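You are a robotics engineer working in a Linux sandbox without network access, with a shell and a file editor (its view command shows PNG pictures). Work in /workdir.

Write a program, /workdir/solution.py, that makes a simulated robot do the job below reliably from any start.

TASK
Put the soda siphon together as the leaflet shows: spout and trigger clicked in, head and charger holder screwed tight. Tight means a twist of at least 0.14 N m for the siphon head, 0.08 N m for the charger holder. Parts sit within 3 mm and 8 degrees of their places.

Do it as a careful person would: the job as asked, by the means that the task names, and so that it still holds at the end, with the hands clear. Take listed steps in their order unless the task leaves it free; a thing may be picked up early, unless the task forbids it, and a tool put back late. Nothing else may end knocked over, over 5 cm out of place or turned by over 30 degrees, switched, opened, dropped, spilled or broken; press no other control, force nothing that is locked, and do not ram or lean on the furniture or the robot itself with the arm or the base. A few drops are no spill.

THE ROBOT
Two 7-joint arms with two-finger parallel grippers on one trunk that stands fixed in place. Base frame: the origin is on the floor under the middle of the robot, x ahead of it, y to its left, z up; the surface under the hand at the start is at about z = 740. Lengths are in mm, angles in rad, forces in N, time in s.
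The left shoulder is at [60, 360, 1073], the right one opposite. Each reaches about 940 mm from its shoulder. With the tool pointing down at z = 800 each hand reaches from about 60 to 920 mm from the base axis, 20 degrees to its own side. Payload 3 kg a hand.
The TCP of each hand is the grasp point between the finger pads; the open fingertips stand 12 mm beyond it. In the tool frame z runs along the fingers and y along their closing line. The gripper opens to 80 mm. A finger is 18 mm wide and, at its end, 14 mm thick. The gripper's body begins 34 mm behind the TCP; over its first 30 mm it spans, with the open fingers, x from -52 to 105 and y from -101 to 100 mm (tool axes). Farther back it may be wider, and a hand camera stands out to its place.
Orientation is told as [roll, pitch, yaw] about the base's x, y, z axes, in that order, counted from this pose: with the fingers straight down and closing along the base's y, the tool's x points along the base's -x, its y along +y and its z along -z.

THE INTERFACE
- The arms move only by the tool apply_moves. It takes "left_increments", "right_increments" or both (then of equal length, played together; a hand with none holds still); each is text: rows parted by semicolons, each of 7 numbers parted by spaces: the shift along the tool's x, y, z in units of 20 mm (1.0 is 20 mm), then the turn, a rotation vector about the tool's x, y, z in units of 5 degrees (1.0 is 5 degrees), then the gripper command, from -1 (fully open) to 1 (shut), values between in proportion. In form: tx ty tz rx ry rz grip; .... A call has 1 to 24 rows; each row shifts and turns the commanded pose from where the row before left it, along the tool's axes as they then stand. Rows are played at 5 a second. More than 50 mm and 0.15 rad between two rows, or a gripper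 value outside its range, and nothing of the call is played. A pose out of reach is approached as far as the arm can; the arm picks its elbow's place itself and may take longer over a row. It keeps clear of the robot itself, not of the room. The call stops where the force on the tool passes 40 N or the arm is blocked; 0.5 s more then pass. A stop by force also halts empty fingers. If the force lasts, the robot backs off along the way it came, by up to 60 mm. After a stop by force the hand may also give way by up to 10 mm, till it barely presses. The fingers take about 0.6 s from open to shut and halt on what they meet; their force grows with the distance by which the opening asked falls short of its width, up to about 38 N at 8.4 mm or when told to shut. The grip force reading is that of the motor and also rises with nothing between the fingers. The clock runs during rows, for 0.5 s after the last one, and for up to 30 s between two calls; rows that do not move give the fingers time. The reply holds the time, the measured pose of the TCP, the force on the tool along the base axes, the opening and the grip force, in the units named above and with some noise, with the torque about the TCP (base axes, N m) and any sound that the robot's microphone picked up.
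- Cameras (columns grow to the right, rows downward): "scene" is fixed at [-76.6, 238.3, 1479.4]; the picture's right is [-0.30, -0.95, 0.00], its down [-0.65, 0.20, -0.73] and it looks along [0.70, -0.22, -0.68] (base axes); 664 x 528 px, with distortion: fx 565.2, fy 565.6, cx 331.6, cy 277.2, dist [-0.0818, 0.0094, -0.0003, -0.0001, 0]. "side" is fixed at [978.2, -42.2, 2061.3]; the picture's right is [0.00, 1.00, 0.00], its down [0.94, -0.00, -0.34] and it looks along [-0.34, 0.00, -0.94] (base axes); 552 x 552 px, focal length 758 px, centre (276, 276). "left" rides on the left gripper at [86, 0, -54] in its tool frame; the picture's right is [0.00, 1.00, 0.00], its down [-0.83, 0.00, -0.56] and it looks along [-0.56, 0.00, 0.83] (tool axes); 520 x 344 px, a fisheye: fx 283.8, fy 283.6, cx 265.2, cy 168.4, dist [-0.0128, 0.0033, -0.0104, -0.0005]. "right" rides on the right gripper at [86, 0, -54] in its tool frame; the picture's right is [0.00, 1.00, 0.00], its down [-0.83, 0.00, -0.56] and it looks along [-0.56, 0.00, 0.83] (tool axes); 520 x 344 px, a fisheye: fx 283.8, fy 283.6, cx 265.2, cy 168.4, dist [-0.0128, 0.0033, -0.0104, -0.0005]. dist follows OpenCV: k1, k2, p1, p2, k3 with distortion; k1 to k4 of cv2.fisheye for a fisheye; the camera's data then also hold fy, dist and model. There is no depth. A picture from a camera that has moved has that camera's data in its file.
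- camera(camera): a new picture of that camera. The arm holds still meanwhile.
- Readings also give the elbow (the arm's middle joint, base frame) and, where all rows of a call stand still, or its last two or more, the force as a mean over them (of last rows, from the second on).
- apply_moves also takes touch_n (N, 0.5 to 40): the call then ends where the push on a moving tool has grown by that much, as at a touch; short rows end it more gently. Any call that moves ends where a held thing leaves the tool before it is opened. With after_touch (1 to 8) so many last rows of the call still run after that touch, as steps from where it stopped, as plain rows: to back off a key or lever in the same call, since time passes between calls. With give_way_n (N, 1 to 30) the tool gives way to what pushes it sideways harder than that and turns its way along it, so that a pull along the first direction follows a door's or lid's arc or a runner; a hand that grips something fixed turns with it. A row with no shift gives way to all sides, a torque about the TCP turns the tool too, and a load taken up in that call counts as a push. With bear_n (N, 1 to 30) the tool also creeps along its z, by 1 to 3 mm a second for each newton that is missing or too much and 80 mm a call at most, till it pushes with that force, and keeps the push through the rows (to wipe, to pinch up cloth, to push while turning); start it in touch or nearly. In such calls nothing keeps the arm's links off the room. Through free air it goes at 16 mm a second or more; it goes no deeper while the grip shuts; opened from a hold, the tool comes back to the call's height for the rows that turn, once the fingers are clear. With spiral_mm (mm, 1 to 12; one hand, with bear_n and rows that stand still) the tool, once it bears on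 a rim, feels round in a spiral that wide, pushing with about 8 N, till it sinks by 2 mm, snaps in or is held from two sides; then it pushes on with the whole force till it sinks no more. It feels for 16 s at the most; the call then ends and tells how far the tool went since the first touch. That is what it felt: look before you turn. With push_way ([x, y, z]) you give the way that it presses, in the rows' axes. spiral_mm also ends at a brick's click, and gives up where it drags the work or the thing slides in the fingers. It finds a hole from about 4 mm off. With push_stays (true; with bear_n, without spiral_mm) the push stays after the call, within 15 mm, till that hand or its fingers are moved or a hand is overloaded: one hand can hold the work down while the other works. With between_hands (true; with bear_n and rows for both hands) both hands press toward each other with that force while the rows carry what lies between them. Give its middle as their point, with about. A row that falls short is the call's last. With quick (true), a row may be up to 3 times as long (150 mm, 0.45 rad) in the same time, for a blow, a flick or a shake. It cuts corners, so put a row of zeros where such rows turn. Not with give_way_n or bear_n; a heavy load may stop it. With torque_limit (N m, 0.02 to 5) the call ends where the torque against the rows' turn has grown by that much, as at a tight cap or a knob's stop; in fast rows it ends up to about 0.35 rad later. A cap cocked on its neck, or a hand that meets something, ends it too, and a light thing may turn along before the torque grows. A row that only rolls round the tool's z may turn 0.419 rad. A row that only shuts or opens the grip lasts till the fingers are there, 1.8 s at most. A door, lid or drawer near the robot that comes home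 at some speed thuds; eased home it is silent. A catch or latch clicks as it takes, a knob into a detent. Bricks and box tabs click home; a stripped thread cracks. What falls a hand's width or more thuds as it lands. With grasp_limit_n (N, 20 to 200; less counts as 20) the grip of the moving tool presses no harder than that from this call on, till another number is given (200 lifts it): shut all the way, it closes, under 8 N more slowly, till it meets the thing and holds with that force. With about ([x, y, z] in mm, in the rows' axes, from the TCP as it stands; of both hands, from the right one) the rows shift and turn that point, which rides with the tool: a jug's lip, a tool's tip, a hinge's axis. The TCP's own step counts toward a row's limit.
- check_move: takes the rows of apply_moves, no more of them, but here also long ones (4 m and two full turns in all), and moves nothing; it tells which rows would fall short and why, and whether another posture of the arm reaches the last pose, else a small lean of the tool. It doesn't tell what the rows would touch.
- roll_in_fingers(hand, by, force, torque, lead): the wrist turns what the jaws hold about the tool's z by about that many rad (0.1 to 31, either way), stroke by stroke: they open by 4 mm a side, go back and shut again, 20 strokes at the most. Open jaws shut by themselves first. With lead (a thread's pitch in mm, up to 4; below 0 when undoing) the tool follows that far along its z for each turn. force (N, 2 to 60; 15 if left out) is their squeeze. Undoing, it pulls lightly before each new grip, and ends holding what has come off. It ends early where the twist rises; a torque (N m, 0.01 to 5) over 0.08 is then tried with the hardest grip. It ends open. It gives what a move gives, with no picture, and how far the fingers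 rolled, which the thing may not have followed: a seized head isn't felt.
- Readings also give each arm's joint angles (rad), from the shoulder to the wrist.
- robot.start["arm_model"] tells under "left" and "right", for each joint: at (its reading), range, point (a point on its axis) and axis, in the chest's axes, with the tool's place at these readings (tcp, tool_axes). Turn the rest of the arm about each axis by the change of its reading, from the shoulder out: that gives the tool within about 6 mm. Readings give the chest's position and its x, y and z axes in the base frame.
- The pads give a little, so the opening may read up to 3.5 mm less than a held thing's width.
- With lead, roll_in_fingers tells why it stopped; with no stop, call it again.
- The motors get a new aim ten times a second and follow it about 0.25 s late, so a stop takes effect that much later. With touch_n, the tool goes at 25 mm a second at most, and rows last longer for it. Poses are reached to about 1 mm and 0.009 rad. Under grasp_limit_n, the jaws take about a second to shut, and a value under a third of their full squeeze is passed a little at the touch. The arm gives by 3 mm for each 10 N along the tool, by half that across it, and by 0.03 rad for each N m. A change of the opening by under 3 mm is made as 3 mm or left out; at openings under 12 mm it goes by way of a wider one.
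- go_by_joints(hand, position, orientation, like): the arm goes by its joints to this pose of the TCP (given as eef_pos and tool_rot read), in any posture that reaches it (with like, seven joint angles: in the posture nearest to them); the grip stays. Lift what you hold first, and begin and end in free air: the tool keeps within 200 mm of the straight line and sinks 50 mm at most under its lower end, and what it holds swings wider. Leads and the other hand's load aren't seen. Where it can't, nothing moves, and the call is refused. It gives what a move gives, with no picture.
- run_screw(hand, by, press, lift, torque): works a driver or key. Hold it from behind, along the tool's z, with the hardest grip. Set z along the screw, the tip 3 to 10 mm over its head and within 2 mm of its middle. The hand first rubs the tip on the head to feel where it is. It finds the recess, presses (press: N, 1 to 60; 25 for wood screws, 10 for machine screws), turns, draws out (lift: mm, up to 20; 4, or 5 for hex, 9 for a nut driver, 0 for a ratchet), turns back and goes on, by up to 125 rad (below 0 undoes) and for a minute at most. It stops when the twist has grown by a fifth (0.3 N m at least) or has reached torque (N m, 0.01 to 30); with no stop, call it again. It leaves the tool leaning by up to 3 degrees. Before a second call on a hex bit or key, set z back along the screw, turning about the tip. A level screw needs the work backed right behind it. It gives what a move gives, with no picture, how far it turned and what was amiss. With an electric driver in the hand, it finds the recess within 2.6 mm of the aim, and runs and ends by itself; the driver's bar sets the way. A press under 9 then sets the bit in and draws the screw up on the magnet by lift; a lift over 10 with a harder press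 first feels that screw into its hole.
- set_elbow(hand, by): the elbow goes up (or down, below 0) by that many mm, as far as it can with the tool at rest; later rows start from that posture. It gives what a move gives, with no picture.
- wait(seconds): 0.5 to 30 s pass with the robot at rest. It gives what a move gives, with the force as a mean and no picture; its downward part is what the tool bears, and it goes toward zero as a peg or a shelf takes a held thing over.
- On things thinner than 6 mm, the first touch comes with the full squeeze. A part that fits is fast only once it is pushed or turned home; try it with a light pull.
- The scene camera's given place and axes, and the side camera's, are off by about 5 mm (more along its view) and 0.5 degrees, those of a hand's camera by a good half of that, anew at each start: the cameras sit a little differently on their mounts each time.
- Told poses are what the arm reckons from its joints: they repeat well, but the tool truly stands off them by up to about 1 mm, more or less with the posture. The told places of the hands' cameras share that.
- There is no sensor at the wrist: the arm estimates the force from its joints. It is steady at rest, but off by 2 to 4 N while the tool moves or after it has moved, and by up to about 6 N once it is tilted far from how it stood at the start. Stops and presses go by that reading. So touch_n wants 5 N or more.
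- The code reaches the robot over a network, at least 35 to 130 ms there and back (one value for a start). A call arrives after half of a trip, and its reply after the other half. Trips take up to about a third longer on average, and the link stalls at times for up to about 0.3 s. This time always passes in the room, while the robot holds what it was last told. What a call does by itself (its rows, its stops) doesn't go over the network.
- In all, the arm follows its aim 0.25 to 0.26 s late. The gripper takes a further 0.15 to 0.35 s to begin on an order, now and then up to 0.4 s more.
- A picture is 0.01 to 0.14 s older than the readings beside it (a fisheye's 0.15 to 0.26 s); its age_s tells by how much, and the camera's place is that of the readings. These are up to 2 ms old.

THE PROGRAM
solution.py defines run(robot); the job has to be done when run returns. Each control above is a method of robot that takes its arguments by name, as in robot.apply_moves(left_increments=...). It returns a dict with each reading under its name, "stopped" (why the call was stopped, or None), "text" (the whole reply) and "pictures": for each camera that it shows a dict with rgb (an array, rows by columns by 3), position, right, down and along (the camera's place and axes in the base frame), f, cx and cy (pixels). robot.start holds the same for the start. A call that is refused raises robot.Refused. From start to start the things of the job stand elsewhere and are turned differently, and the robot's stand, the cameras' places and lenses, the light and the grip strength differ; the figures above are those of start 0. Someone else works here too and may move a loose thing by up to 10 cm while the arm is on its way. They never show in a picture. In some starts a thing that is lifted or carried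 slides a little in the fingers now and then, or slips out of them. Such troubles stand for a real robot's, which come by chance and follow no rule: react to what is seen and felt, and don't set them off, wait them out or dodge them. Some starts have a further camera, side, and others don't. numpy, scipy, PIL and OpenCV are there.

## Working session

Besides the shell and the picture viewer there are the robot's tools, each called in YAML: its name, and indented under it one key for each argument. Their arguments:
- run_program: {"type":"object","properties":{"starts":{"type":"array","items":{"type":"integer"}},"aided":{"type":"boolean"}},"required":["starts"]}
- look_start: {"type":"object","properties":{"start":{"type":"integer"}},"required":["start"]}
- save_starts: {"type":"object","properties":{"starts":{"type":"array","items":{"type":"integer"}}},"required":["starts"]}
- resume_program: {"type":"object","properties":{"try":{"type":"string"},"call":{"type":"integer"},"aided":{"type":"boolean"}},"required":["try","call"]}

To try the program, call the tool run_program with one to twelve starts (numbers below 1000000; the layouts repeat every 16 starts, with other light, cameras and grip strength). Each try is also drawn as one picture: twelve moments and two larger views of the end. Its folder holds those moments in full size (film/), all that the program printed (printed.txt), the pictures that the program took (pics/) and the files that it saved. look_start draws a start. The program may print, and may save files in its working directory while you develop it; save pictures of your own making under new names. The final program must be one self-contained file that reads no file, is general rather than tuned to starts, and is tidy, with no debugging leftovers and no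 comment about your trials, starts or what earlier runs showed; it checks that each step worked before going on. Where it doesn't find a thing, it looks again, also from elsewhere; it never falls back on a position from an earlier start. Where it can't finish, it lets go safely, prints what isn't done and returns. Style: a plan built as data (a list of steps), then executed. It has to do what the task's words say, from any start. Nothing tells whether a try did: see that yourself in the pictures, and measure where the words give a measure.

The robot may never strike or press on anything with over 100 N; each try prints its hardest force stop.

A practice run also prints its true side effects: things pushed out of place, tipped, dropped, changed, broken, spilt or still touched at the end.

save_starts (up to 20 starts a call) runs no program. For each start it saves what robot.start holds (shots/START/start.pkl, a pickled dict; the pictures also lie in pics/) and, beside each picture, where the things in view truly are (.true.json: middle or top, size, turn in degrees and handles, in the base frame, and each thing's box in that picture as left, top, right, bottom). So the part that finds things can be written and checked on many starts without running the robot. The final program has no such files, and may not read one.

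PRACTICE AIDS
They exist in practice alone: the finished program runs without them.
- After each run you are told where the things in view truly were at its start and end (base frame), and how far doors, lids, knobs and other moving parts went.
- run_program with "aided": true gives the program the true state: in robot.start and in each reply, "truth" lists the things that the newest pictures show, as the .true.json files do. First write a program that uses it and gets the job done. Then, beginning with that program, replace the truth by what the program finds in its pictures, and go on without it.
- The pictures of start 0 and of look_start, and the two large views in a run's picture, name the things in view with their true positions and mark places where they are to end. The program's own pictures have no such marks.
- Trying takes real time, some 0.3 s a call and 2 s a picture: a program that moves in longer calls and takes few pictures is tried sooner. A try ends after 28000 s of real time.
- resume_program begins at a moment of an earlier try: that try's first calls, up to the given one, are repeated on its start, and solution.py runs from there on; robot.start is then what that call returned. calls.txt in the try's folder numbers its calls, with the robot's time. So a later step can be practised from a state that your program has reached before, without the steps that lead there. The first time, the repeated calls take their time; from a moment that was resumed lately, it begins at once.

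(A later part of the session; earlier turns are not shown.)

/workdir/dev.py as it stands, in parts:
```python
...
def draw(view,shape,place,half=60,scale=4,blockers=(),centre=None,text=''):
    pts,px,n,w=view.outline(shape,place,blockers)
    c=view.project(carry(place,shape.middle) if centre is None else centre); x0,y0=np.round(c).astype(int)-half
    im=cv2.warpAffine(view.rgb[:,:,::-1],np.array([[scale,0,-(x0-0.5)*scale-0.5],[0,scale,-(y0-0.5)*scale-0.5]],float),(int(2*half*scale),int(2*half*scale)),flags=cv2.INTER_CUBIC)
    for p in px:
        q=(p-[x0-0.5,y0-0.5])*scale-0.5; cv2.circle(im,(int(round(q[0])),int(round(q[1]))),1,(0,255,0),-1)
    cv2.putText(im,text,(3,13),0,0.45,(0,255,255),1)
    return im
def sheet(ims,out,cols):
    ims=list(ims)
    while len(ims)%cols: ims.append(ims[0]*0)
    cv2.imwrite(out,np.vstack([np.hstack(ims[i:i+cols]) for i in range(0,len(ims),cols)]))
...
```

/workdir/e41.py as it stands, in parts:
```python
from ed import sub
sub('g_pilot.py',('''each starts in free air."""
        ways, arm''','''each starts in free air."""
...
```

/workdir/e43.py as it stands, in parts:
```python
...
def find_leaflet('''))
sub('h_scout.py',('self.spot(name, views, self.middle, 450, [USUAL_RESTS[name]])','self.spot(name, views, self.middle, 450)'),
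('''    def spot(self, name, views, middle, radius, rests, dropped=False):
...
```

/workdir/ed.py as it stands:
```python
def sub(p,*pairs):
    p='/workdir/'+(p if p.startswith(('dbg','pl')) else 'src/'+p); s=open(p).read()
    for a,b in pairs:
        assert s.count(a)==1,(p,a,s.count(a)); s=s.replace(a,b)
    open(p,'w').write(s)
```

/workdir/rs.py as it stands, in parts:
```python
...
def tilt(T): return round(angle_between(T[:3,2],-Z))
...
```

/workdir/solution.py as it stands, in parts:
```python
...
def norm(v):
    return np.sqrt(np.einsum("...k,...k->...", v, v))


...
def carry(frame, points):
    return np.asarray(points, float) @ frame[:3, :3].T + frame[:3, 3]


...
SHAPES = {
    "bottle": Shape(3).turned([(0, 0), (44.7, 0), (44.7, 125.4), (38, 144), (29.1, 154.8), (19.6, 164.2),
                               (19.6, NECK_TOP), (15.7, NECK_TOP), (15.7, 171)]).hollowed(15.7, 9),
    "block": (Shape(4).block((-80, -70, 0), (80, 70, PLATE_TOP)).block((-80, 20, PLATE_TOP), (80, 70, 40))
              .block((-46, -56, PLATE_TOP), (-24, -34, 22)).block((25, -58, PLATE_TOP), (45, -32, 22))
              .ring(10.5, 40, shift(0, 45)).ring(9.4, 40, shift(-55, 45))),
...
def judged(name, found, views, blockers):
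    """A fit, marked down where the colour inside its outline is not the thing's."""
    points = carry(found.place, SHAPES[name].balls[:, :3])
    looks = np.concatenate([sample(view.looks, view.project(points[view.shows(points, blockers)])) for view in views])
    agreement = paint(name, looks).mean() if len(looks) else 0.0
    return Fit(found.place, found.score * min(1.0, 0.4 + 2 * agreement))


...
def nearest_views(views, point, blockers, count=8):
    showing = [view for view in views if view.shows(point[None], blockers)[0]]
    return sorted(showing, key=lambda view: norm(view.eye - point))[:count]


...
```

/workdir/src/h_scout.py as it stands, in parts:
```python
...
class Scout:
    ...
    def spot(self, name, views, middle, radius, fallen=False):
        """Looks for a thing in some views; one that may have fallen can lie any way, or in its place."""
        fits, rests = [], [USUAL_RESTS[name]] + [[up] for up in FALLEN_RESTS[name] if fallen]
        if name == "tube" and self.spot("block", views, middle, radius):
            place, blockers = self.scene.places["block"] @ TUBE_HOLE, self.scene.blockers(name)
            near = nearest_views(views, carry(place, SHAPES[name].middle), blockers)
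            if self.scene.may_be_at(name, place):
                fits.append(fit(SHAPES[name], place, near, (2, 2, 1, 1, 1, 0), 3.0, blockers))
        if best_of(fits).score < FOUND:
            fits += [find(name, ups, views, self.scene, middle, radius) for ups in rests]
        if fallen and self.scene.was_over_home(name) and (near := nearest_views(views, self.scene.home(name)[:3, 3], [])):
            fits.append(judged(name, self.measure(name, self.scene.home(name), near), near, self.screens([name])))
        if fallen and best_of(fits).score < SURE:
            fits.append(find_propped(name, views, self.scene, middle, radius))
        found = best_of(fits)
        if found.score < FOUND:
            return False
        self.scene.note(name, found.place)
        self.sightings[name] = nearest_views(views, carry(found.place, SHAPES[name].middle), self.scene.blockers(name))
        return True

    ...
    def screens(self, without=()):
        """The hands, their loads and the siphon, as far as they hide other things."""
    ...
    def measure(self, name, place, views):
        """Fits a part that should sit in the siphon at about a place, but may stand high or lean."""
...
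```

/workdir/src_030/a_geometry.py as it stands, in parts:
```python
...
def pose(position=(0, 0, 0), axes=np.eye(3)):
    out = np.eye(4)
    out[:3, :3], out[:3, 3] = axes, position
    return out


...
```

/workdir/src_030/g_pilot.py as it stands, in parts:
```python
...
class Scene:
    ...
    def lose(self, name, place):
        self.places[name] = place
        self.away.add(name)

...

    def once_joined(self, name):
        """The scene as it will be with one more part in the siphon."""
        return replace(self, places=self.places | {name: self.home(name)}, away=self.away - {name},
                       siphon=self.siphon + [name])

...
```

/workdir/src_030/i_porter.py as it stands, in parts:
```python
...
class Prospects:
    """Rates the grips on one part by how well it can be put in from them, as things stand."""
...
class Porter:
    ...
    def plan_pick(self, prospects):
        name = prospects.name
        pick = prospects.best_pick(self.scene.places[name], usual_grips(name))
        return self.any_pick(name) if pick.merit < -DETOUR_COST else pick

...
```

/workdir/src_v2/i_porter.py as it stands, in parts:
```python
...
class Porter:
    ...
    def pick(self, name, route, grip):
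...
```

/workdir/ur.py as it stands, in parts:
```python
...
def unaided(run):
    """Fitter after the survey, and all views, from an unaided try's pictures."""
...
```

```bash
cd /workdir && cat src/j_fitter.py; cat dbg.py ur.py ln1.py x3.py
```

```text
# ---------------------------------------------------------------- putting parts in, and screwing them tight

FEELERS = [np.zeros(3)] * 2 + [0.9 * heading(way) for way in (0, 180, 90, 270)]
SNAP_PUSHES = (8, 12, 16, 22, 28)
RUNNING_PUSH, TIGHTENING_PUSHES = 15, (19, 24)
MOST_TWIST, TWIST_DOUBT = 0.8, 0.06
LAST_DEGREES = 45.0
MOST_OFF, MOST_ASKEW = 2.5, 7.0
MOST_LEAN = 14.0


def top_grips(name, place, height):
    """Poses of a tool that points down a part's axis."""
    return np.array([place @ shift(z=height) @ turn(Z, spin) @ pose(axes=axes_zy(-Z, X))
                     for spin in range(0, 360, 20 if name in ROUND else 180)])


@dataclass
class Misfit:
    """How far a part is above its place, how far beside it, and by how many degrees it is askew."""
    above: float
    beside: float
    askew: float

    def within(self, height):
        return self.above < height and self.beside < MOST_OFF and self.askew < MOST_ASKEW

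    def __str__(self):
        return f"{self.above:.1f} mm high, {self.beside:.1f} mm aside and {self.askew:.0f} degrees askew"


class Fitter:
    """Joins the parts to the siphon."""

    def __init__(self, porter):
        self.porter, self.scout, self.pilot = porter, porter.scout, porter.pilot
        self.body, self.scene = porter.body, porter.scene
        self.turned = dict.fromkeys(JOINTS, 0.0)

    def survey(self):
        self.scout.survey()

    def make_handy(self, name):
        self.porter.make_handy(name)

    def home_like(self, name, place):
        """A part's place in the siphon, turned as the part is now unless it is keyed."""
        home = self.scene.home(name)
        return home if name in SOCKETS else home @ turn(Z, bearing((inverse(home) @ place)[:3, 0]))

    def misfit(self, name, place):
        home = self.home_like(name, place)
        off = carry(inverse(home), place[:3, 3])
        return Misfit(off[2], norm(off[:2]), np.degrees(norm(rotation_between(home, place))))

    def align(self, hand, planned):
        """Measures the held part and the siphon; gives the tool's pose for the part's place, and its floor."""
        views, load = self.scout.both_look(hand), self.pilot.loads[hand]
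        self.pilot.check_load(hand)
        self.scout.follow_load(hand, views)
        self.scout.follow_siphon(views)
        tool = self.home_like(load.name, self.pilot.held_place(hand)) @ load.grip.pose
        floor = Prospects(self.pilot, load.name).floors(tool[None], load.grip.width)[0]
        if np.isnan(floor) or norm(rotation_between(tool, planned)) > 0.2 or norm((tool - planned)[:2, 3]) > 15:
            raise Trouble(f"the {load.name} or the siphon has shifted")
        return tool, floor

    def push(self, hand, force, rows=4):
        down = self.body.tool(hand)[:3, :3].T @ -Z
        return self.pilot.arrive(hand, self.body.rest(hand, rows, bear_n=force, push_way=down.tolist()))

    def sink(self, hand, target, step):
        """Lowers a held part, with a light push where it catches; tells whether it got down."""
        for _ in range(2):
            met = self.pilot.feel(hand, [target], step, 5)
            if met and (self.body.tool(hand) - target)[2, 3] > 1.5:
                self.push(hand, 6, 3)
                self.pilot.ease(hand)
            if (self.body.tool(hand) - target)[2, 3] < 1.5:
                return True
        return False

    def lower(self, hand, tool, floor):
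        """Takes a held part past the rim in its way, down toward its floor; tells whether it got well in."""
        load = self.pilot.loads[hand]
        rim, tip = JOINTS[load.name].rim, carry(load.seat, SHAPES[load.name].points[:, 2].min() * Z)
        ready = raised(tool, max(rim, floor) + 2.5)
        self.pilot.move(hand, [ready], 3)
        self.pilot.aim(hand, tip, carry(ready, tip))
        if self.sink(hand, raised(tool, max(rim - 5, floor)), 1.5) and rim - 5 > floor:
            self.sink(hand, raised(tool, floor), 4)
        return (self.body.tool(hand) - tool)[2, 3] < np.clip(rim - 3, floor + 1.5, floor + 5)

    def clicked(self):
        return any("snap" in sound for sound in self.body.sounds)

    def snap(self, hand):
        for force in SNAP_PUSHES:
            if self.clicked() or self.push(hand, force):
                break
        self.pilot.ease(hand)

    def lean_of(self, name, views):
        """How far the top of a part that stands loose in the siphon is aside from where it should be."""
        place, top = self.scene.places[name], 0.83 * SHAPES[name].size[2] * Z
        found = self.scout.measure(name, place, views)
        if found.score < FOUND:
            self.scene.siphon.remove(name)
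            self.scene.lose(name, raised(place, self.scene.table - place[2, 3]))
            raise Trouble(f"the {name} is no longer in its place")
        return np.clip(carry(found.place, top) - carry(place, top), -MOST_LEAN, MOST_LEAN) * (1, 1, 0)

    def approach(self, hand, tool):
        """Brings a held part to just over the rim in its way; on its way down it rights a part that it covers."""
        name = self.pilot.loads[hand].name
        joint = JOINTS[name]
        over = pose(self.lean_of(joint.covers, self.scout.both_look(hand))) @ tool if joint.covers else tool
        self.pilot.move(hand, [raised(over, joint.clear + 14), raised(over, joint.clear + 7)], 6)
        ways = [raised(over, joint.clear - 12), raised(tool, joint.clear - 15)] * bool(joint.covers)
        ways += [raised(tool, joint.rim + 7)] * (joint.rim < joint.clear)
        if not all(self.sink(hand, target, 4) for target in ways):
            raise Trouble(f"the {name} catches on its way down")

    def insert(self, name):
        """Fetches a part, lowers it into its place and lets go; tells with which hand."""
        route = self.porter.fetch(name)
        hand, joint = route.hand, JOINTS[name]
        self.pilot.park(OTHER[hand])
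        self.pilot.enter(route)
        lower_end = (joint.clear + 0.15 * SHAPES[name].size[2]) * Z
        self.scout.watch(hand, carry(self.scene.home(name), lower_end), route.poses[1:])
        tool, floor = self.align(hand, route.poses[-1])
        self.approach(hand, tool)
        self.body.sounds.clear()
        for feeler in FEELERS:
            tool, floor = self.align(hand, tool)
            if self.lower(hand, pose(feeler) @ tool, floor):
                if name in SOCKETS:
                    self.snap(hand)
                self.porter.let_go(hand)
                return hand
            self.pilot.move(hand, [raised(tool, joint.rim + 7)], 4)
        raise Trouble(f"the {name} does not go in")

    def hover(self, tools, balls, solids):
        """Brings a hand over the best of some poses on the siphon."""
        ways = np.stack([raised(tools, 45), tools], 1)
        route = best_route(route for hand in HANDS for route in self.pilot.routes(hand, ways, balls, solids))
        if not route:
            raise Trouble("no hand can get over the siphon")
        self.pilot.park(OTHER[route.hand])
        self.pilot.enter(route)
        return route

    def visit(self, name):
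        """Posts one hand's shut fingers over a part in the siphon, and the other hand beside it."""
        place = self.home_like(name, self.scene.places[name])
        top = TENON + 5 if name in SOCKETS else SHAPES[name].size[2]
        route = self.hover(top_grips(name, place, top + FINGERTIP + 14), rider(0), self.scene.solids([name]))
        self.body.jaws(route.hand, 0)
        self.scout.watch(route.hand, carry(place, top * Z), [route.poses[1], raised(route.poses[2], -14)])
        return route

    def press(self, name):
        """Pushes a part home with the fingertips; tells with which hand."""
        route = self.visit(name)
        self.pilot.feel(route.hand, [route.poses[2], raised(route.poses[2], -16)], 3, 5)
        self.push(route.hand, JOINTS[name].press, 6)
        self.pilot.move(route.hand, [route.poses[1]], 10)
        return route.hand

    def inspect(self, name, hand, height):
        """Measures a part that should sit in the siphon, at some height over its place."""
        views = self.scout.both_look(hand)
        self.scout.follow_siphon(views, covers=[solid.moved(self.scene.home(name)) for solid in SHAPES[name].core])
        place = raised(self.home_like(name, self.scene.places[name]), height)
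        found = self.scout.measure(name, place, views)
        if found.score < FOUND:
            self.scene.lose(name, raised(place, self.scene.table - place[2, 3]))
            raise Trouble(f"the {name} is not to be seen in its place")
        self.scene.lose(name, found.place)
        self.scout.sightings[name] = []
        return self.misfit(name, found.place)

    def lies_at_home(self, name):
        return name in self.scene.places and norm((self.scene.places[name] - self.scene.home(name))[:3, 3]) < 30

    def put_in(self, name):
        self.scout.need("bottle")
        joint = JOINTS[name]
        if joint.covers and joint.covers not in self.scene.siphon:
            self.put_in(joint.covers)
        if (hand := self.pilot.holder()) and self.pilot.loads[hand].name != name:
            self.porter.set_down(hand)
        unsure = not self.scene.knows(name) and not self.pilot.holder()
        if unsure and not self.lies_at_home(name):
            self.scout.need(name)
        hand = self.visit(name).hand if unsure and self.lies_at_home(name) else self.insert(name)
        height = joint.rest if joint.pitch else 0
        for presses in range(3):
            misfit = self.inspect(name, hand, height)
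            fast = name not in SOCKETS or self.clicked() or presses == 2
            if misfit.within(height + MOST_OFF) and fast:
                self.scene.join(name, raised(self.home_like(name, self.scene.places[name]), height))
                return
            if not joint.press or misfit.beside > 6 or presses == 2:
                break
            hand = self.press(name)
        if name not in SOCKETS or not self.clicked():
            self.scene.away.discard(name)
        raise Trouble(f"the {name} sits {misfit}")

    def to_go(self, name):
        """How many degrees of a part's thread should be left."""
        return 360 * JOINTS[name].rest / JOINTS[name].pitch - self.turned[name]

    def room(self, hand):
        return self.body.arms[hand].roll_room(self.body.joints(hand))[1] - 20

    def wind(self, hand, name, degrees, step, push):
        """Turns a gripped part on, with a push to keep the bottle from turning along; tells whether it has jammed."""
        before = self.body.tool(hand)
        stopped = self.body.roll(hand, degrees, step, bear_n=push, torque_limit=MOST_TWIST)
        turned = np.degrees(rotation_between(before, self.body.tool(hand))[2])
        self.turned[name] += turned
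        self.scene.places[name] = raised(self.scene.places[name] @ turn(Z, -turned), -JOINTS[name].pitch * turned / 360)
        if stopped and "torque" not in stopped:
            raise Trouble(f"the {hand} hand was stopped: {stopped}")
        return bool(stopped)

    def tighten(self, hand, name):
        """Turns a gripped part slowly under a firm push; gives the twist once it has risen and stays high."""
        idle, twists = [], []
        for push in TIGHTENING_PUSHES:
            self.push(hand, push)
            idle.append(self.body.twist(hand))
        while (room := self.room(hand)) > 6:
            if self.wind(hand, name, np.clip(self.to_go(name) + 10, 6, room), 3, TIGHTENING_PUSHES[-1]):
                return MOST_TWIST
            twists.append(self.body.twist(hand) - np.mean(idle))
            if len(twists) > 3 and (twist := np.mean(twists[-3:])) > JOINTS[name].tight + TWIST_DOUBT:
                return twist
        return None

    def stroke(self, hand, name):
        """Turns a gripped part as far as the wrist goes; gives the twist if it has come tight."""
        while (degrees := min(self.room(hand), self.to_go(name) - LAST_DEGREES, 165)) > 10:
            if self.wind(hand, name, degrees, 22.5, RUNNING_PUSH):
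                return MOST_TWIST
        return self.tighten(hand, name) if self.room(hand) > 30 else None

    def screw(self, name):
        self.scout.need("bottle")
        pinch = PINCHES[name][0]
        grip, height = Grip(np.eye(4), pinch.width), pinch.point[2] + 2
        swept = carry_balls([turn(Z, spin) for spin in range(0, 360, 30)], HAND_BALLS).reshape(-1, 4)
        hand = self.hover(top_grips(name, self.scene.places[name], height),
                          np.vstack([swept, finger_balls(grip.span + 3)]), self.scene.solids([name])).hand
        self.body.jaws(hand, grip.span + 3)
        twist = None
        while not twist:
            if self.to_go(name) < -360:
                raise Trouble(f"the {name} does not come tight")
            self.scout.follow_siphon([self.body.look(hand)])
            room = self.body.arms[hand].roll_room(self.body.joints(hand))[0]
            tools = top_grips(name, self.scene.places[name], height)
            backs = [bearing((inverse(tool) @ self.body.tool(hand))[:3, 0]) % 360 for tool in tools]
            self.body.roll(hand, -max(back - 360 * (back > room) for back in backs))
            self.porter.reach_to(hand, min(tools, key=lambda tool: norm(rotation_between(tool, self.body.tool(hand)))))
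            try:
                if not self.porter.shut(hand, grip, True):
                    raise Trouble(f"the {hand} hand missed the {name}")
                twist = self.stroke(hand, name)
            finally:
                self.pilot.ease(hand)
                self.body.jaws(hand, grip.span + 3)
                self.pilot.back_off(hand, 45)
        self.scout.watch(hand, self.scene.places[name][:3, 3] + 15 * Z, [self.body.tool(hand)], self.scene.siphon)
        views = self.scout.both_look(hand)
        self.scout.follow_siphon(views, 60)
        misfit = self.misfit(name, self.scout.measure(name, self.scene.places[name], views).place)
        if not misfit.within(MOST_OFF):
            raise Trouble(f"the {name} is stiff but sits {misfit}")
        self.scene.places[name] = self.home_like(name, self.scene.places[name])
        print(f"The {name} is tight: {twist:.2f} N m after {self.turned[name]:.0f} degrees.")

    def start_afresh(self):
        self.pilot.goals, self.pilot.mishaps = {}, []
        self.body.sounds.clear()

    def withdraw(self):
        """Takes both hands up into free air, a watching one first."""
        for hand in sorted(HANDS, key=lambda hand: hand not in self.pilot.exits):
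            self.pilot.rise(hand)

    def recover(self, new_grip):
        """Gets the hands out of where something went wrong, and makes them shun what they were after."""
        self.pilot.mishaps += self.pilot.goals.items()
        self.pilot.goals = {}
        self.withdraw()
        if new_grip and (hand := self.pilot.holder()):
            self.porter.set_down(hand)

    def clear_away(self):
        self.withdraw()
        if hand := self.pilot.holder():
            self.porter.set_down(hand)
        for hand in HANDS:
            self.pilot.park(hand)


# ---- development logging
import pickle, time, traceback, os
np.set_printoptions(precision=1, suppress=True, linewidth=220)
class D:
    n = 0; data = []; f = None; body = None; depth = 0; truth = {}; tag = ''; t0 = 0
_NAMES = {'siphon bottle':'bottle','white filler sleeve':'sleeve','orange seal':'seal','dip tube':'tube','soda charger':'charger','siphon head':'head','steel spout':'spout','red trigger':'trigger','charger holder':'holder','drying block':'block'}
def L(*a):
    if D.f is None: D.f = open('log.txt', 'w')
    print(*a, file=D.f, flush=True)
def _P(T):
    return f"{T[:3,3]} z{np.round(T[:3,2],2).tolist()} yaw{bearing(T[:3,0]):.1f}"
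_call = Body.call
def call(self, control, **a):
    D.n += 1; D.body = self
    try: r = _call(self, control, **a)
    except Refusal as e:
        D.n -= 1; L(D.n, 'REFUSED', str(e)[:400], {k: np.round(v, 2).tolist() for k, v in a.items() if k in ('like', 'position', 'orientation')}); raise
    if control == 'camera':
        D.pic = r
    elif control != 'wait' or a['seconds'] != 0.5:
        hs = [h for h in HANDS if f'{h}_increments' in a or a.get('hand') == h] or HANDS
        opt = {k: v for k, v in a.items() if 'incre' not in k and k not in ('like','position','orientation','hand','push_way')}
        for h in hs:
            rows = a.get(f'{h}_increments', '').count(';') + 1
            L(f"{D.n} t{r['clock']:.0f} {control[:2]}{rows}", ' '.join(f'{k[:5]}={v}' for k, v in opt.items()), h[0], self.tool(h)[:3,3], np.degrees(r[h+'_tool_rot']), 'F', r[h+'_ft_force'], 'Mz', r[h+'_moment'][2], 'op', r[h+'_opening'], 'ff', r[h+'_finger_force'], 'q7', round(r[h+'_joint angles'][6], 2), 'STOP ' + r['stopped'][:130] if r['stopped'] else '')
        known = ('clock','chest','left_','right_','left joints','right joints','stopped in','stops so far')
        for line in r['text'].split('\n'):
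            if line.strip() and not line.startswith(known): L('     |', line[:200])
    for t in r.get('truth') or []:
        n = _NAMES.get(t['name'])
        if n:
            v = (t['centre'], t['yaw'], t['tilt'], t['foot_top_z'])
            if D.truth.get(n) != v: L('     T', n, *v)
            D.truth[n] = v
    return r
Body.call = call
_look = Body.look
def look(self, h):
    v = _look(self, h); v.n = D.n; v.fits = []
    L(D.n, 'look', h[0], 'view', len(D.data))
    D.data.append(dict(hand=h, tag=D.tag, n=D.n, pic=v.picture, tool=v.tool, frame=v.frame, opening=v.opening, truth=D.pic.get('truth'), fits=v.fits))
    return v
Body.look = look
def _trace(cls, name, show=None):
    old = getattr(cls, name)
    def new(self, *a, **k):
        L('>' * (D.depth + 1), name, *[x for x in a if isinstance(x, (str, int))]); D.depth += 1; t = time.process_time()
        try: r = old(self, *a, **k)
        except Trouble as e:
            if not hasattr(e, 'seen'): e.seen = 1; L('!!', name, e)
            raise
        finally: D.depth -= 1
        if show: L('   =', name, show(self, r, *a), f'cpu{time.process_time()-t:.0f}')
        return r
    setattr(cls, name, new)
def angle_between(a, b): return np.degrees(np.arccos(np.clip(np.dot(unit(a), unit(b)), -1, 1)))
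def _tilt(T): return round(angle_between(T[:3,2], -Z))
_trace(Scout, 'survey', lambda s, r: f"table {s.scene.table:.1f} " + ' '.join(f"{n}{carry(p, SHAPES[n].middle)}" for n, p in s.scene.places.items()))
_trace(Scout, 'spot', lambda s, r, n, *a: r and _P(s.scene.places[n]))
_trace(Scout, 'confirm', lambda s, r, *a: _P(r))
_trace(Scout, 'watch', lambda s, r, h, p, t, *a: f"{norm((s.body.tool(OTHER[h]) @ CAMERA_MOUNT)[:3,3] - p):.0f}")
_trace(Porter, 'plan_pick', lambda s, r, p: r.route and f"{p.name} {r.route.hand} tilt {_tilt(r.route.poses[-1])} merit {r.route.merit:.1f} {r.merit:.1f} w{r.grip.width} final {r.grip.final} firm {r.grip.firm}")
_trace(Porter, 'any_pick', lambda s, r, n: r.route and f"{n} {r.route.hand} tilt {_tilt(r.route.poses[-1])} merit {r.route.merit:.1f} w{r.grip.width} firm {r.grip.firm} at {carry(r.grip.pose, (0, 0, 8))}")
_trace(Porter, 'plan_drop', lambda s, r, *a: f"{_P(r.poses[-1])} merit {r.merit:.1f}")
_trace(Pilot, 'draw_in', lambda s, r, h: f'{s.body.tool(h)[:3,3]} brink {s.brink(s.body.tool(h)[:3,3]):.2f}')
_trace(Porter, 'plan_shove', lambda s, r, n: r and f"{n} {r.hand} tilt {_tilt(r.poses[2])} from {r.poses[2][:3,3]} step {(r.poses[4]-r.poses[2])[:3,3]} merit {r.merit:.1f}")
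for _n in ('shove', 'take', 'hand_over', 'set_down', 'let_go'): _trace(Porter, _n)
for _n in ('insert', 'press', 'visit', 'snap', 'withdraw', 'recover'): _trace(Fitter, _n)
_trace(Fitter, 'align', lambda s, r, h, p: f"floor {r[1]} tool {_P(r[0])} change {(r[0]-p)[:3,3]} {np.degrees(rotation_between(p, r[0]))}")
_trace(Fitter, 'lower', lambda s, r, *a: r)
_trace(Fitter, 'stroke', lambda s, r, h, n: f"{r} turned {s.turned[n]:.0f}")
_misfit = Fitter.misfit
def misfit(self, n, p):
    r = _misfit(self, n, p); L('   = misfit', n, r); return r
Fitter.misfit = misfit
_SH = {id(s): n for n, s in SHAPES.items()}
_track = track
def track(shape, starts, shifts, views, *a, **k):
    r = _track(shape, starts, shifts, views, *a, **k); n = _SH[id(shape)]
    L(f'   track {n} {r.score:.2f} mid {carry(r.place, shape.middle)} {_P(r.place)} moved {(r.place - starts[0])[:3,3]} {np.degrees(rotation_between(starts[0], r.place))}')
    for v in views: getattr(v, 'fits', []).append((n, r.place))
    return r
_judged = judged
def judged(name, found, views, blockers):
    r = _judged(name, found, views, blockers)
    if len(views) <= 2:
        L(f'   judged {name} {found.score:.2f} {r.score:.2f}')
        if len(views) == 1: getattr(views[0], 'fits', []).append((name, r.place))
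    return r
_carry_out = carry_out
def _state(f):
    sc, b, p, k = f.scene, f.body, f.pilot, f.scout
    return dict(table=sc.table, places=sc.places, away=sc.away, siphon=sc.siphon, clutter=[(c.frame, c.half) for c in sc.clutter], mounts=b.mounts, offsets=b.offsets, errors=b.errors, asked=b.asked,
                loads={h: l and (l.name, vars(l.grip)) for h, l in p.loads.items()}, parked=p.parked, exits=p.exits, middle=k.middle, ground=sc.ground, turned=f.turned,
                sight={n: [(v.n if hasattr(v, 'n') else 0, v.picture, v.hand, v.tool, v.opening) for v in V[:4]] for n, V in k.sightings.items() if n not in sc.siphon}, start={k: v for k, v in b.robot.start.items() if k != 'pictures'})
def carry_out(step, fitter):
    D.tag = step.text; L(f'==== {step.text} (after call {D.n})')
    if step is not PLAN[0]: pickle.dump(_state(fitter), open(f'state{D.n}.pkl', 'wb'))
    r = _carry_out(step, fitter)
    return r
_run = run
def _resumed(robot, path, index):
    st = pickle.load(open(path, 'rb'))
    for k in st['start']:
        if k not in robot.start: robot.start[k] = st['start'][k]
    f = Fitter(Porter(Scout(Pilot(Body(robot), Scene(st['table'], st['places'], st['away'], st['siphon'], [Solid(*c) for c in st['clutter']])))))
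    b = f.body; b.mounts, b.offsets, b.errors, b.asked = st['mounts'], st['offsets'], st['errors'], st['asked']
    f.pilot.loads = {h: l and Load(l[0], Grip(**l[1])) for h, l in st['loads'].items()}; f.pilot.parked = st['parked']; f.pilot.exits = st['exits']
    f.scout.middle, f.scene.ground, f.turned = st['middle'], np.c_[st['ground'][:, :2], np.full(len(st['ground']), 750.)], st['turned']
    f.scout.sightings = {n: [View(p, h, t, o, b.mounts[h]) for _, p, h, t, o in V] for n, V in st['sight'].items()}
    for step in PLAN[index[0]:index[1]]:
        if not carry_out(step, f): break
    carry_out(LAST_STEP, f)
def run(robot):
    t = time.process_time()
    try:
        if 'RESUME' in globals(): _resumed(robot, *RESUME)
        else: _run(robot)
    except Exception:
        L(traceback.format_exc()); print(traceback.format_exc()[-900:])
    finally:
        print(f"calls {D.n} clock {D.body.readings['clock']:.0f} cpu {time.process_time()-t:.0f} views {len(D.data)}")
        pickle.dump(D.data, open('data.pkl', 'wb'))
from rs import *
import os
def unaided(run):
    """Fitter after the survey, and all views, from an unaided try's pictures."""
    V=[]
    for j in sorted(glob.glob(f'runs/{run}/pics/*.json'),key=lambda p:int(os.path.basename(p).split('_')[0])):
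        n,h=os.path.basename(j)[:-5].split('_')
        if int(n)==0: continue
        p={k:(np.array(v) if isinstance(v,list) else v) for k,v in json.load(open(j)).items()}; p['rgb']=cv2.imread(j[:-5]+'.png')[:,:,::-1].copy()
        v=View(p,h,pose(p['position'],axes_zy(p['along'],p['down']))@inverse(CAMERA_MOUNT),80); v.n=int(n); V.append(v)
    class R: start=pickle.load(open(f"shots/{int(run.split('start')[1])%16}/start.pkl",'rb'))
    f=Fitter(Porter(Scout(Pilot(Body(R),Scene()))))
    end=next(k for k in range(14,30) if V[k].eye[2]<1000)
    S=V[3:end]; cache_=f'v/ur_{run}.pkl'
    if not os.path.exists(cache_): pickle.dump(calibrate(S),open(cache_,'wb'))
    m,o,spots=pickle.load(open(cache_,'rb')); f.body.mounts,f.body.offsets=m,o
    W=[]
    for v in V: w=v.recalibrated(m[v.hand],o[v.hand]); w.n=v.n; W.append(w)
    f.scout.middle[1]=find('bottle',[Z],W[:3],f.scene,f.scout.middle,650).place[1,3]
    f.scout.map(W[3:end],spots)
    return f,W
from ur import *
f,V=unaided('030_start59'); print({n:carry(p,SHAPES[n].middle).round().tolist() for n,p in f.scene.places.items()})
views=[v for v in V if 93<=v.n<=110]; name='sleeve'; last=np.array([809.,-21,800]); f.scene.lose(name,pose(last))
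for ups in [[Z]]+[[u] for u in FALLEN_RESTS[name]]+[[(np.sin(a),0,np.cos(a))] for a in np.radians([20,35,50,65,115,140,160])]:
    t=time.time(); r=find(name,ups,views,f.scene,last,220); print(np.round(ups,2),round(r.score,2),carry(r.place,SHAPES[name].middle),r.place[:3,2],f'{time.time()-t:.1f}s')
    if abs(ups[0][2]-np.cos(np.radians(35)))<0.01: sheet([draw(v,SHAPES[name],r.place,50,2) for v in views],'v/ln1.png',6)


def _shove(f, name):
    f.scout.need(name); f.porter.shove(name); f.scout.need(name)
PLAN[1:] = [Step('shove ' + n, _shove, (n,)) for n in ('seal', 'charger', 'spout', 'holder', 'sleeve')]
ATTEMPTS = 3
```

```bash
cd /workdir && cat > e44.py <<'EOF'
from ed import sub
sub('g_pilot.py', ('''    def once_joined(self, name):''', '''    def was_over_home(self, name):
        """Whether a part was last known near enough to the siphon to have dropped into its place."""
        return name in self.places and norm((carry(self.places[name], SHAPES[name].middle)
                                             - self.home(name)[:3, 3])[:2]) < 100

    def once_joined(self, name):'''))
sub('h_scout.py', ('''        if fallen and self.scene.was_over_home(name) and (near := nearest_views(views, self.scene.home(name)[:3, 3], [])):
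            fits.append(judged(name, self.measure(name, self.scene.home(name), near), near, self.screens([name])))
''', '''        if fallen and self.scene.was_over_home(name):
            home = self.scene.home(name)
            if near := nearest_views(views, home[:3, 3], []):
                fits.append(judged(name, self.measure(name, home, near), near, self.screens([name])))
'''))
EOF
python3 e44.py && python3 build.py && python3 undef.py solution.py; awk 'length>120{print FILENAME": "FNR}' solution.py; cp solution.py solution_new.py; cp solution_030.py solution.py; cat build.py rs.py dev.py fc2.py
```

```text
undefined {}
unused []
attrs set()
long []
import glob,sys
def source(extra=(),only=None):
    fs=sorted(glob.glob('/workdir/src/*.py'))
    if only: fs=[f for f in fs if f.split('/')[-1][0] in only]
    return ''.join(open(f).read() for f in list(fs)+list(extra))
if __name__=='__main__':
    open('/workdir/solution.py','w').write(source(sys.argv[1:]))
import sys; sys.ONLY='abcdefghij'
from dev import *
def restore(path):
    st=pickle.load(open(path,'rb'))
    class R: start=st['start']
    f=Fitter(Porter(Scout(Pilot(Body(R),Scene(st['table'],st['places'],st['away'],st['siphon'],[Solid(*c) for c in st['clutter']])))))
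    b=f.body; b.mounts,b.offsets=st['mounts'],st['offsets']; f.scout.middle,f.scene.ground=st['middle'],np.c_[st['ground'][:,:2],np.full(len(st['ground']),750.)]
    f.scout.sightings={n:[View(p,h,t,o,b.mounts[h]) for _,p,h,t,o in V] for n,V in st['sight'].items()}
    return f
def tilt(T): return round(angle_between(T[:3,2],-Z))
def angle_between(a, b): return np.degrees(np.arccos(np.clip(np.dot(unit(a), unit(b)), -1, 1)))
import build,pickle,time,sys,glob,json
exec(build.source(only=getattr(sys,'ONLY',None)))
np.set_printoptions(precision=2,suppress=True,linewidth=200)
def mkviews(D):
    off={h:np.mean([d['pic']['position']-(pose(d['tool'][:3,3],axes_zy(d['pic']['along'],d['pic']['down'])@CAMERA_MOUNT[:3,:3].T)@CAMERA_MOUNT)[:3,3] for d in D if d['hand']==h],0) for h in HANDS}
    V=[]
    for d in D:
        p=d['pic']; T=pose(p['position']-off[d['hand']],axes_zy(p['along'],p['down']))@inverse(CAMERA_MOUNT)
        v=View(p,d['hand'],T,d.get('opening',80)); v.tag=d['tag']; v.truth=d.get('truth'); V.append(v)
    return V
def apply_cal(V,mounts,offs):
    for v in V:
        v.tool=pose(offs[v.hand])@v.tool; v.frame=v.tool@mounts[v.hand]; v.__dict__.pop('free',None)
def draw(view,shape,place,half=60,scale=4,blockers=(),centre=None,text=''):
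    pts,px,n,w=view.outline(shape,place,blockers)
    c=view.project(carry(place,shape.middle) if centre is None else centre); x0,y0=np.round(c).astype(int)-half
    im=cv2.warpAffine(view.rgb[:,:,::-1],np.array([[scale,0,-(x0-0.5)*scale-0.5],[0,scale,-(y0-0.5)*scale-0.5]],float),(int(2*half*scale),int(2*half*scale)),flags=cv2.INTER_CUBIC)
    for p in px:
        q=(p-[x0-0.5,y0-0.5])*scale-0.5; cv2.circle(im,(int(round(q[0])),int(round(q[1]))),1,(0,255,0),-1)
    cv2.putText(im,text,(3,13),0,0.45,(0,255,255),1)
    return im
def sheet(ims,out,cols):
    ims=list(ims)
    while len(ims)%cols: ims.append(ims[0]*0)
    cv2.imwrite(out,np.vstack([np.hstack(ims[i:i+cols]) for i in range(0,len(ims),cols)]))
def loadv(f):
    V=[]
    for d in pickle.load(open(f,'rb')):
        v=View(d['pic'],d['hand'],d['tool'],d['opening']); v.frame=d['frame']; v.tag=d['tag']; v.n=d['n']; v.truth=d.get('truth'); v.fits=d.get('fits',[]); V.append(v)
    return V
def drawfits(v,fits,half=100,scale=2.5,centre=None,text=''):
    c=v.project(np.array(centre,float)) if centre is not None else np.array([260,172]); x0,y0=np.round(c).astype(int)-half
    im=cv2.warpAffine(v.rgb[:,:,::-1],np.array([[scale,0,-(x0-0.5)*scale-0.5],[0,scale,-(y0-0.5)*scale-0.5]],float),(int(2*half*scale),int(2*half*scale)),flags=cv2.INTER_CUBIC)
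    for k,(n,P) in enumerate(fits):
        for p in v.outline(SHAPES[n],P)[1]:
            q=(p-[x0-0.5,y0-0.5])*scale-0.5; cv2.circle(im,(int(round(q[0])),int(round(q[1]))),1,[(0,255,0),(255,0,255),(0,255,255),(255,255,0)][k%4],-1)
    cv2.putText(im,text,(3,13),0,0.45,(0,255,255),1)
    return im
NAMES={'siphon bottle':'bottle','white filler sleeve':'sleeve','orange seal':'seal','dip tube':'tube','soda charger':'charger','siphon head':'head','steel spout':'spout','red trigger':'trigger','charger holder':'holder','drying block':'block'}
def survey_file(s): return glob.glob(f'/workdir/runs/01[67]_start{s}/data.pkl')[0]
def survey(s):
    import os
    V=loadv(survey_file(s)); f=f'/workdir/v/cal{s}.pkl'
    if not os.path.exists(f): pickle.dump(calibrate(V),open(f,'wb'))
    m,o,spots=pickle.load(open(f,'rb')); apply_cal(V,m,o); T={}
    for v in V:
        for t in v.truth or []: T[NAMES.get(t['name'],t['name']+str(round(t['yaw'],-1)))]=t
    return V,T,spots
from rs import *
def test(run,state,name,last,sets):
    f=restore(f'runs/{run}/state{state}.pkl'); V=loadv(f'runs/{run}/data.pkl'); last=np.array(last,float); f.scene.lose(name,pose(last))
    for k in sets:
        views=V[k:k+6]; out=[]
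        for up in USUAL_RESTS[name][:1]+FALLEN_RESTS[name]:
            rests=[SHAPES[name].resting(up)]
            spots=likely_spots(name,rests[0],views,np.r_[last[:2],f.scene.table],220)
            spots=[s for s in spots if NEAREST<s[0]<FARTHEST and f.scene.has_room(name,np.r_[s+12*Z,3][None],['block'])]
            for j,s in enumerate(spots[:7]):
                r=examine(name,rests,s,views,f.scene)
                if r.score>0.25:
                    vis=np.mean([v.outline(SHAPES[name],r.place,f.scene.blockers(name))[3].sum()/max(v.outline(SHAPES[name],r.place)[3].sum(),1e-9) for v in views])
                    out.append(f"{'ZX'[int(up[0]>0.5)]}{j} {r.score:.2f} {carry(r.place,SHAPES[name].middle).round()[:2]} g{gap_to(f.scene.clutter[:1],carry_balls([r.place],SHAPES[name].balls))[0]:.0f} v{vis:.2f}")
        print(run,k,' | '.join(out),flush=True)
if __name__=='__main__':
    test('029_start49',587,'charger',(641,-148,950),(99,105,111,117,124,130,136))
```

```bash
cd /workdir && ls runs | tail -60 | tr '\n' ' '; echo; for s in 56 57 58 59 60 61 62 63 64 65; do echo "== $s"; cat runs/030_start$s/printed.txt | cut -c1-200; done; ls runs/030_start65; du -sh runs; df -h . | tail -1
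```

```text
019_start28 019_start29 020_start19 021_start17 021_start19 021_start20 021_start21 021_start22 021_start23 021_start24 021_start25 021_start26 021_start27 021_start30 021_start31 022_start30 023_start17 023_start24 023_start25 023_start26 023_start30 023_start31 024_start32 024_start34 024_start35 024_start36 024_start38 024_start44 024_start45 024_start47 025_start47 026_start32 027_start33 027_start37 027_start39 027_start40 027_start41 027_start42 027_start43 027_start46 028_start39 028_start46 029_start48 029_start49 029_start50 029_start51 029_start52 029_start53 029_start54 029_start55 030_start56 030_start57 030_start58 030_start59 030_start60 030_start61 030_start62 030_start63 030_start64 030_start65 
== 56
Trying to put the seal into the neck: the left hand missed the seal
Trying to put the seal into the neck: the seal is not where it was
Trying to put the seal into the neck: the seal slipped out of the left hand
The head is tight: 0.29 N m after 1107 degrees.
The holder is tight: 0.22 N m after 1131 degrees.
The siphon is put together.
== 57
The head is tight: 0.26 N m after 1107 degrees.
The holder is tight: 0.21 N m after 1107 degrees.
The siphon is put together.
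== 58
Trying to put the seal into the neck: the seal slipped out of the right hand
Trying to have the trigger within easy reach: the right hand met something on its way to a grip
The head is tight: 0.35 N m after 1118 degrees.
Trying to stand the charger in the head: the charger slipped out of the right hand
The holder is tight: 0.30 N m after 1126 degrees.
The siphon is put together.
== 59
Trying to put the sleeve into the bottle's neck: the sleeve slipped out of the right hand
Trying to put the sleeve into the bottle's neck: the sleeve is nowhere to be seen
Trying to put the sleeve into the bottle's neck: the sleeve is nowhere to be seen
Trying to put the sleeve into the bottle's neck: the sleeve is nowhere to be seen
Not done: put the sleeve into the bottle's neck; put the seal into the neck; put the dip tube through the seal; have the spout within easy reach; have the trigger within easy reach; have the charger w
== 60
The head is tight: 0.27 N m after 1119 degrees.
The holder is tight: 0.17 N m after 1107 degrees.
The siphon is put together.
== 61
The head is tight: 0.49 N m after 1109 degrees.
Trying to click the trigger in: the trigger is not where it was
The holder is tight: 0.33 N m after 1112 degrees.
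The siphon is put together.
== 62
The head is tight: 0.21 N m after 1113 degrees.
Trying to click the trigger in: go_by_joints was refused: it found no way there; nothing moved
The holder is tight: 0.33 N m after 1107 degrees.
The siphon is put together.
== 63
The head is tight: 0.40 N m after 1108 degrees.
Trying to click the trigger in: the trigger slipped out of the right hand
The holder is tight: 0.16 N m after 1108 degrees.
The siphon is put together.
== 64
The head is tight: 0.37 N m after 1108 degrees.
The holder is tight: 0.33 N m after 1107 degrees.
The siphon is put together.
== 65
Trying to put the seal into the neck: the left hand met something on its way to a grip
Trying to put the seal into the neck: the left hand met something on its way to a grip
Trying to put the seal into the neck: the left hand met something on its way to a grip
Trying to put the seal into the neck: the left hand met something on its way to a grip
Trying to set the head on the neck: the head is not where it was
The head is tight: 0.40 N m after 1119 degrees.
Trying to set the holder over the charger: the holder sits 7.1 mm high, 1.2 mm aside and 0 degrees askew
The holder is tight: 0.18 N m after 1120 degrees.
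The siphon is put together.
calls.txt
film
film.png
pics
printed.txt
solution.py
11G	runs
/dev/vda        252G   12G   70G  15% /
```

```bash
cd /workdir && cat > ln2.py <<'EOF'
from ur import *
f,V=unaided('030_start59')
views=[v for v in V if 93<=v.n<=110]; name='sleeve'; last=np.array([809.,-21,800]); f.scene.lose(name,pose(last))
t=time.time(); ok=f.scout.spot(name,views,last,220,True); P=f.scene.places[name]
print(ok,carry(P,SHAPES[name].middle),P[:3,2],f'{time.time()-t:.1f}s')
sheet([draw(v,SHAPES[name],P,50,2) for v in views],'v/ln2.png',6)
t=time.time(); pick=f.porter.plan_pick(Prospects(f.pilot,name)); print(pick.route and (pick.route.hand,pick.route.merit,pick.merit,tilt(pick.route.poses[-1]),pick.grip.width,pick.grip.final,pick.grip.firm),f'{time.time()-t:.1f}s')
EOF
python3 ln2.py
```

```text
True [790.14 -21.74 770.56] [-0.6  -0.04  0.8 ] 23.4s
('left', np.float64(-3.049191659756418), np.float64(-6.137299585789284), 7, 30, True, True) 1.5s
```

```bash
cd /workdir && sed -n 95,200p runs/030_start65/calls.txt | cut -c1-210
```

```text
95 163.2 s apply_moves
96 164.4 s apply_moves
97 165.8 s apply_moves
98 166.9 s wait
99 167.0 s camera
100 168.1 s wait
101 168.2 s camera
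102 174.8 s apply_moves
103 176.0 s apply_moves
104 178.9 s go_by_joints
105 180.7 s apply_moves
106 182.7 s go_by_joints
107 185.5 s apply_moves
108 186.6 s wait
109 186.7 s camera
110 189.1 s apply_moves
111 190.4 s apply_moves
112 192.8 s apply_moves
113 199.6 s go_by_joints
114 202.4 s apply_moves
115 203.5 s wait
116 203.6 s camera
117 205.8 s apply_moves
118 207.0 s apply_moves
119 209.6 s apply_moves
120 216.9 s go_by_joints
121 219.7 s apply_moves
122 220.8 s wait
123 220.9 s camera
124 223.4 s apply_moves
125 224.7 s apply_moves
126 227.1 s apply_moves
127 234.8 s go_by_joints
128 237.8 s apply_moves
129 238.9 s wait
130 239.0 s camera
131 241.3 s apply_moves
132 242.5 s apply_moves
133 244.9 s apply_moves
134 252.6 s go_by_joints
135 255.4 s apply_moves
136 256.4 s wait
137 256.5 s camera
138 259.2 s apply_moves
139 261.0 s apply_moves
140 262.6 s apply_moves
141 264.3 s apply_moves
142 267.9 s apply_moves
143 270.8 s apply_moves
144 272.7 s apply_moves
145 274.4 s go_by_joints
146 276.2 s apply_moves
147 277.8 s apply_moves
148 280.6 s go_by_joints
149 282.4 s apply_moves
150 283.6 s wait
151 283.7 s camera
152 284.8 s wait
153 284.9 s camera
154 286.7 s apply_moves
155 287.9 s wait
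156 287.9 s camera
157 289.1 s wait
158 289.2 s camera
159 290.7 s apply_moves
160 292.1 s apply_moves
161 293.3 s apply_moves
162 294.7 s apply_moves
163 295.8 s wait
164 295.9 s camera
165 297.0 s wait
166 297.1 s camera
167 307.7 s apply_moves
168 308.9 s apply_moves
169 311.8 s go_by_joints
170 313.6 s apply_moves
171 316.0 s go_by_joints
172 317.4 s apply_moves
173 318.5 s wait
174 318.6 s camera
175 321.3 s apply_moves
176 323.1 s apply_moves
177 324.7 s apply_moves
178 326.3 s apply_moves
179 328.9 s apply_moves
180 331.6 s apply_moves
181 334.8 s go_by_joints
182 336.6 s apply_moves
183 338.6 s apply_moves
184 341.7 s go_by_joints
185 343.1 s apply_moves
186 344.2 s wait
187 344.3 s camera
188 345.4 s wait
189 345.5 s camera
190 347.6 s apply_moves
191 348.7 s wait
192 348.8 s camera
193 349.9 s wait
194 350.0 s camera
195 351.8 s apply_moves
196 352.6 s apply_moves
197 353.5 s apply_moves
198 355.1 s apply_moves
199 360.5 s apply_moves
200 364.5 s apply_moves
```

View /workdir/runs/030_start65/film.png

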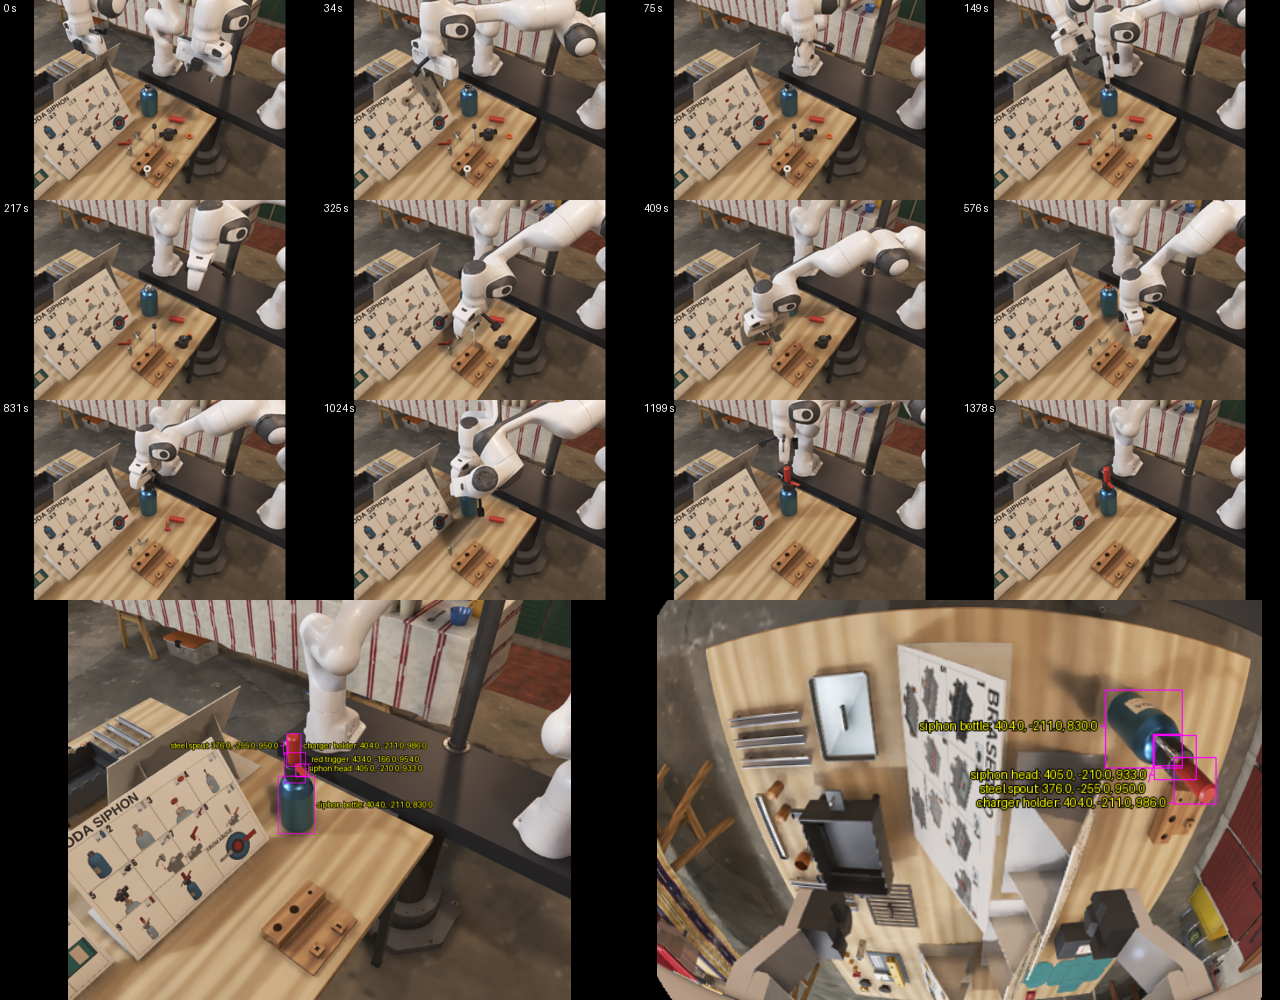

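```bash
cd /workdir && ls runs/030_start65/pics | grep png | sed -n 25,50p | tr '\n' ' '; python3 - <<'EOF'
import cv2,numpy as np,glob
ims=[cv2.imread(glob.glob(f'/workdir/runs/030_start65/pics/{n:03d}_*.png')[0]) for n in (109,116,123,130,137)]
ims.append(ims[0]*0)
cv2.imwrite('/workdir/v/s65_a.png',np.vstack([np.hstack(ims[:3]),np.hstack(ims[3:])]))
EOF
```

```text
084_left.png 102_left.png 104_right.png 108_left.png 110_right.png 119_left.png 121_right.png 131_left.png 139_left.png 147_left.png 155_left.png 163_left.png 179_left.png 181_right.png 184_left.png 186_right.png 192_left.png 194_right.png 203_left.png 218_left.png 220_right.png 223_left.png 225_right.png 238_left.png 240_right.png 248_left.png Traceback (most recent call last):
  File "<stdin>", line 2, in <module>
IndexError: list index out of range
```

View /workdir/v/s65_a.png

```text
The path /workdir/v/s65_a.png does not exist. Please provide a valid path.
```

View /workdir/v/ln2.png

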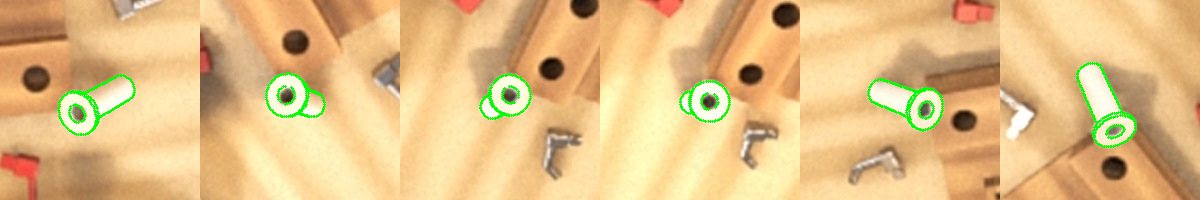

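```bash
cd /workdir && python3 - <<'EOF'
import cv2,numpy as np,glob
ims=[cv2.imread(f'/workdir/runs/030_start65/pics/{n:03d}_left.png') for n in (131,139,147,155,163)]
ims.append(ims[0]*0)
cv2.imwrite('/workdir/v/s65_a.png',np.vstack([np.hstack(ims[:3]),np.hstack(ims[3:])]))
EOF
```

```text
(no output)
```

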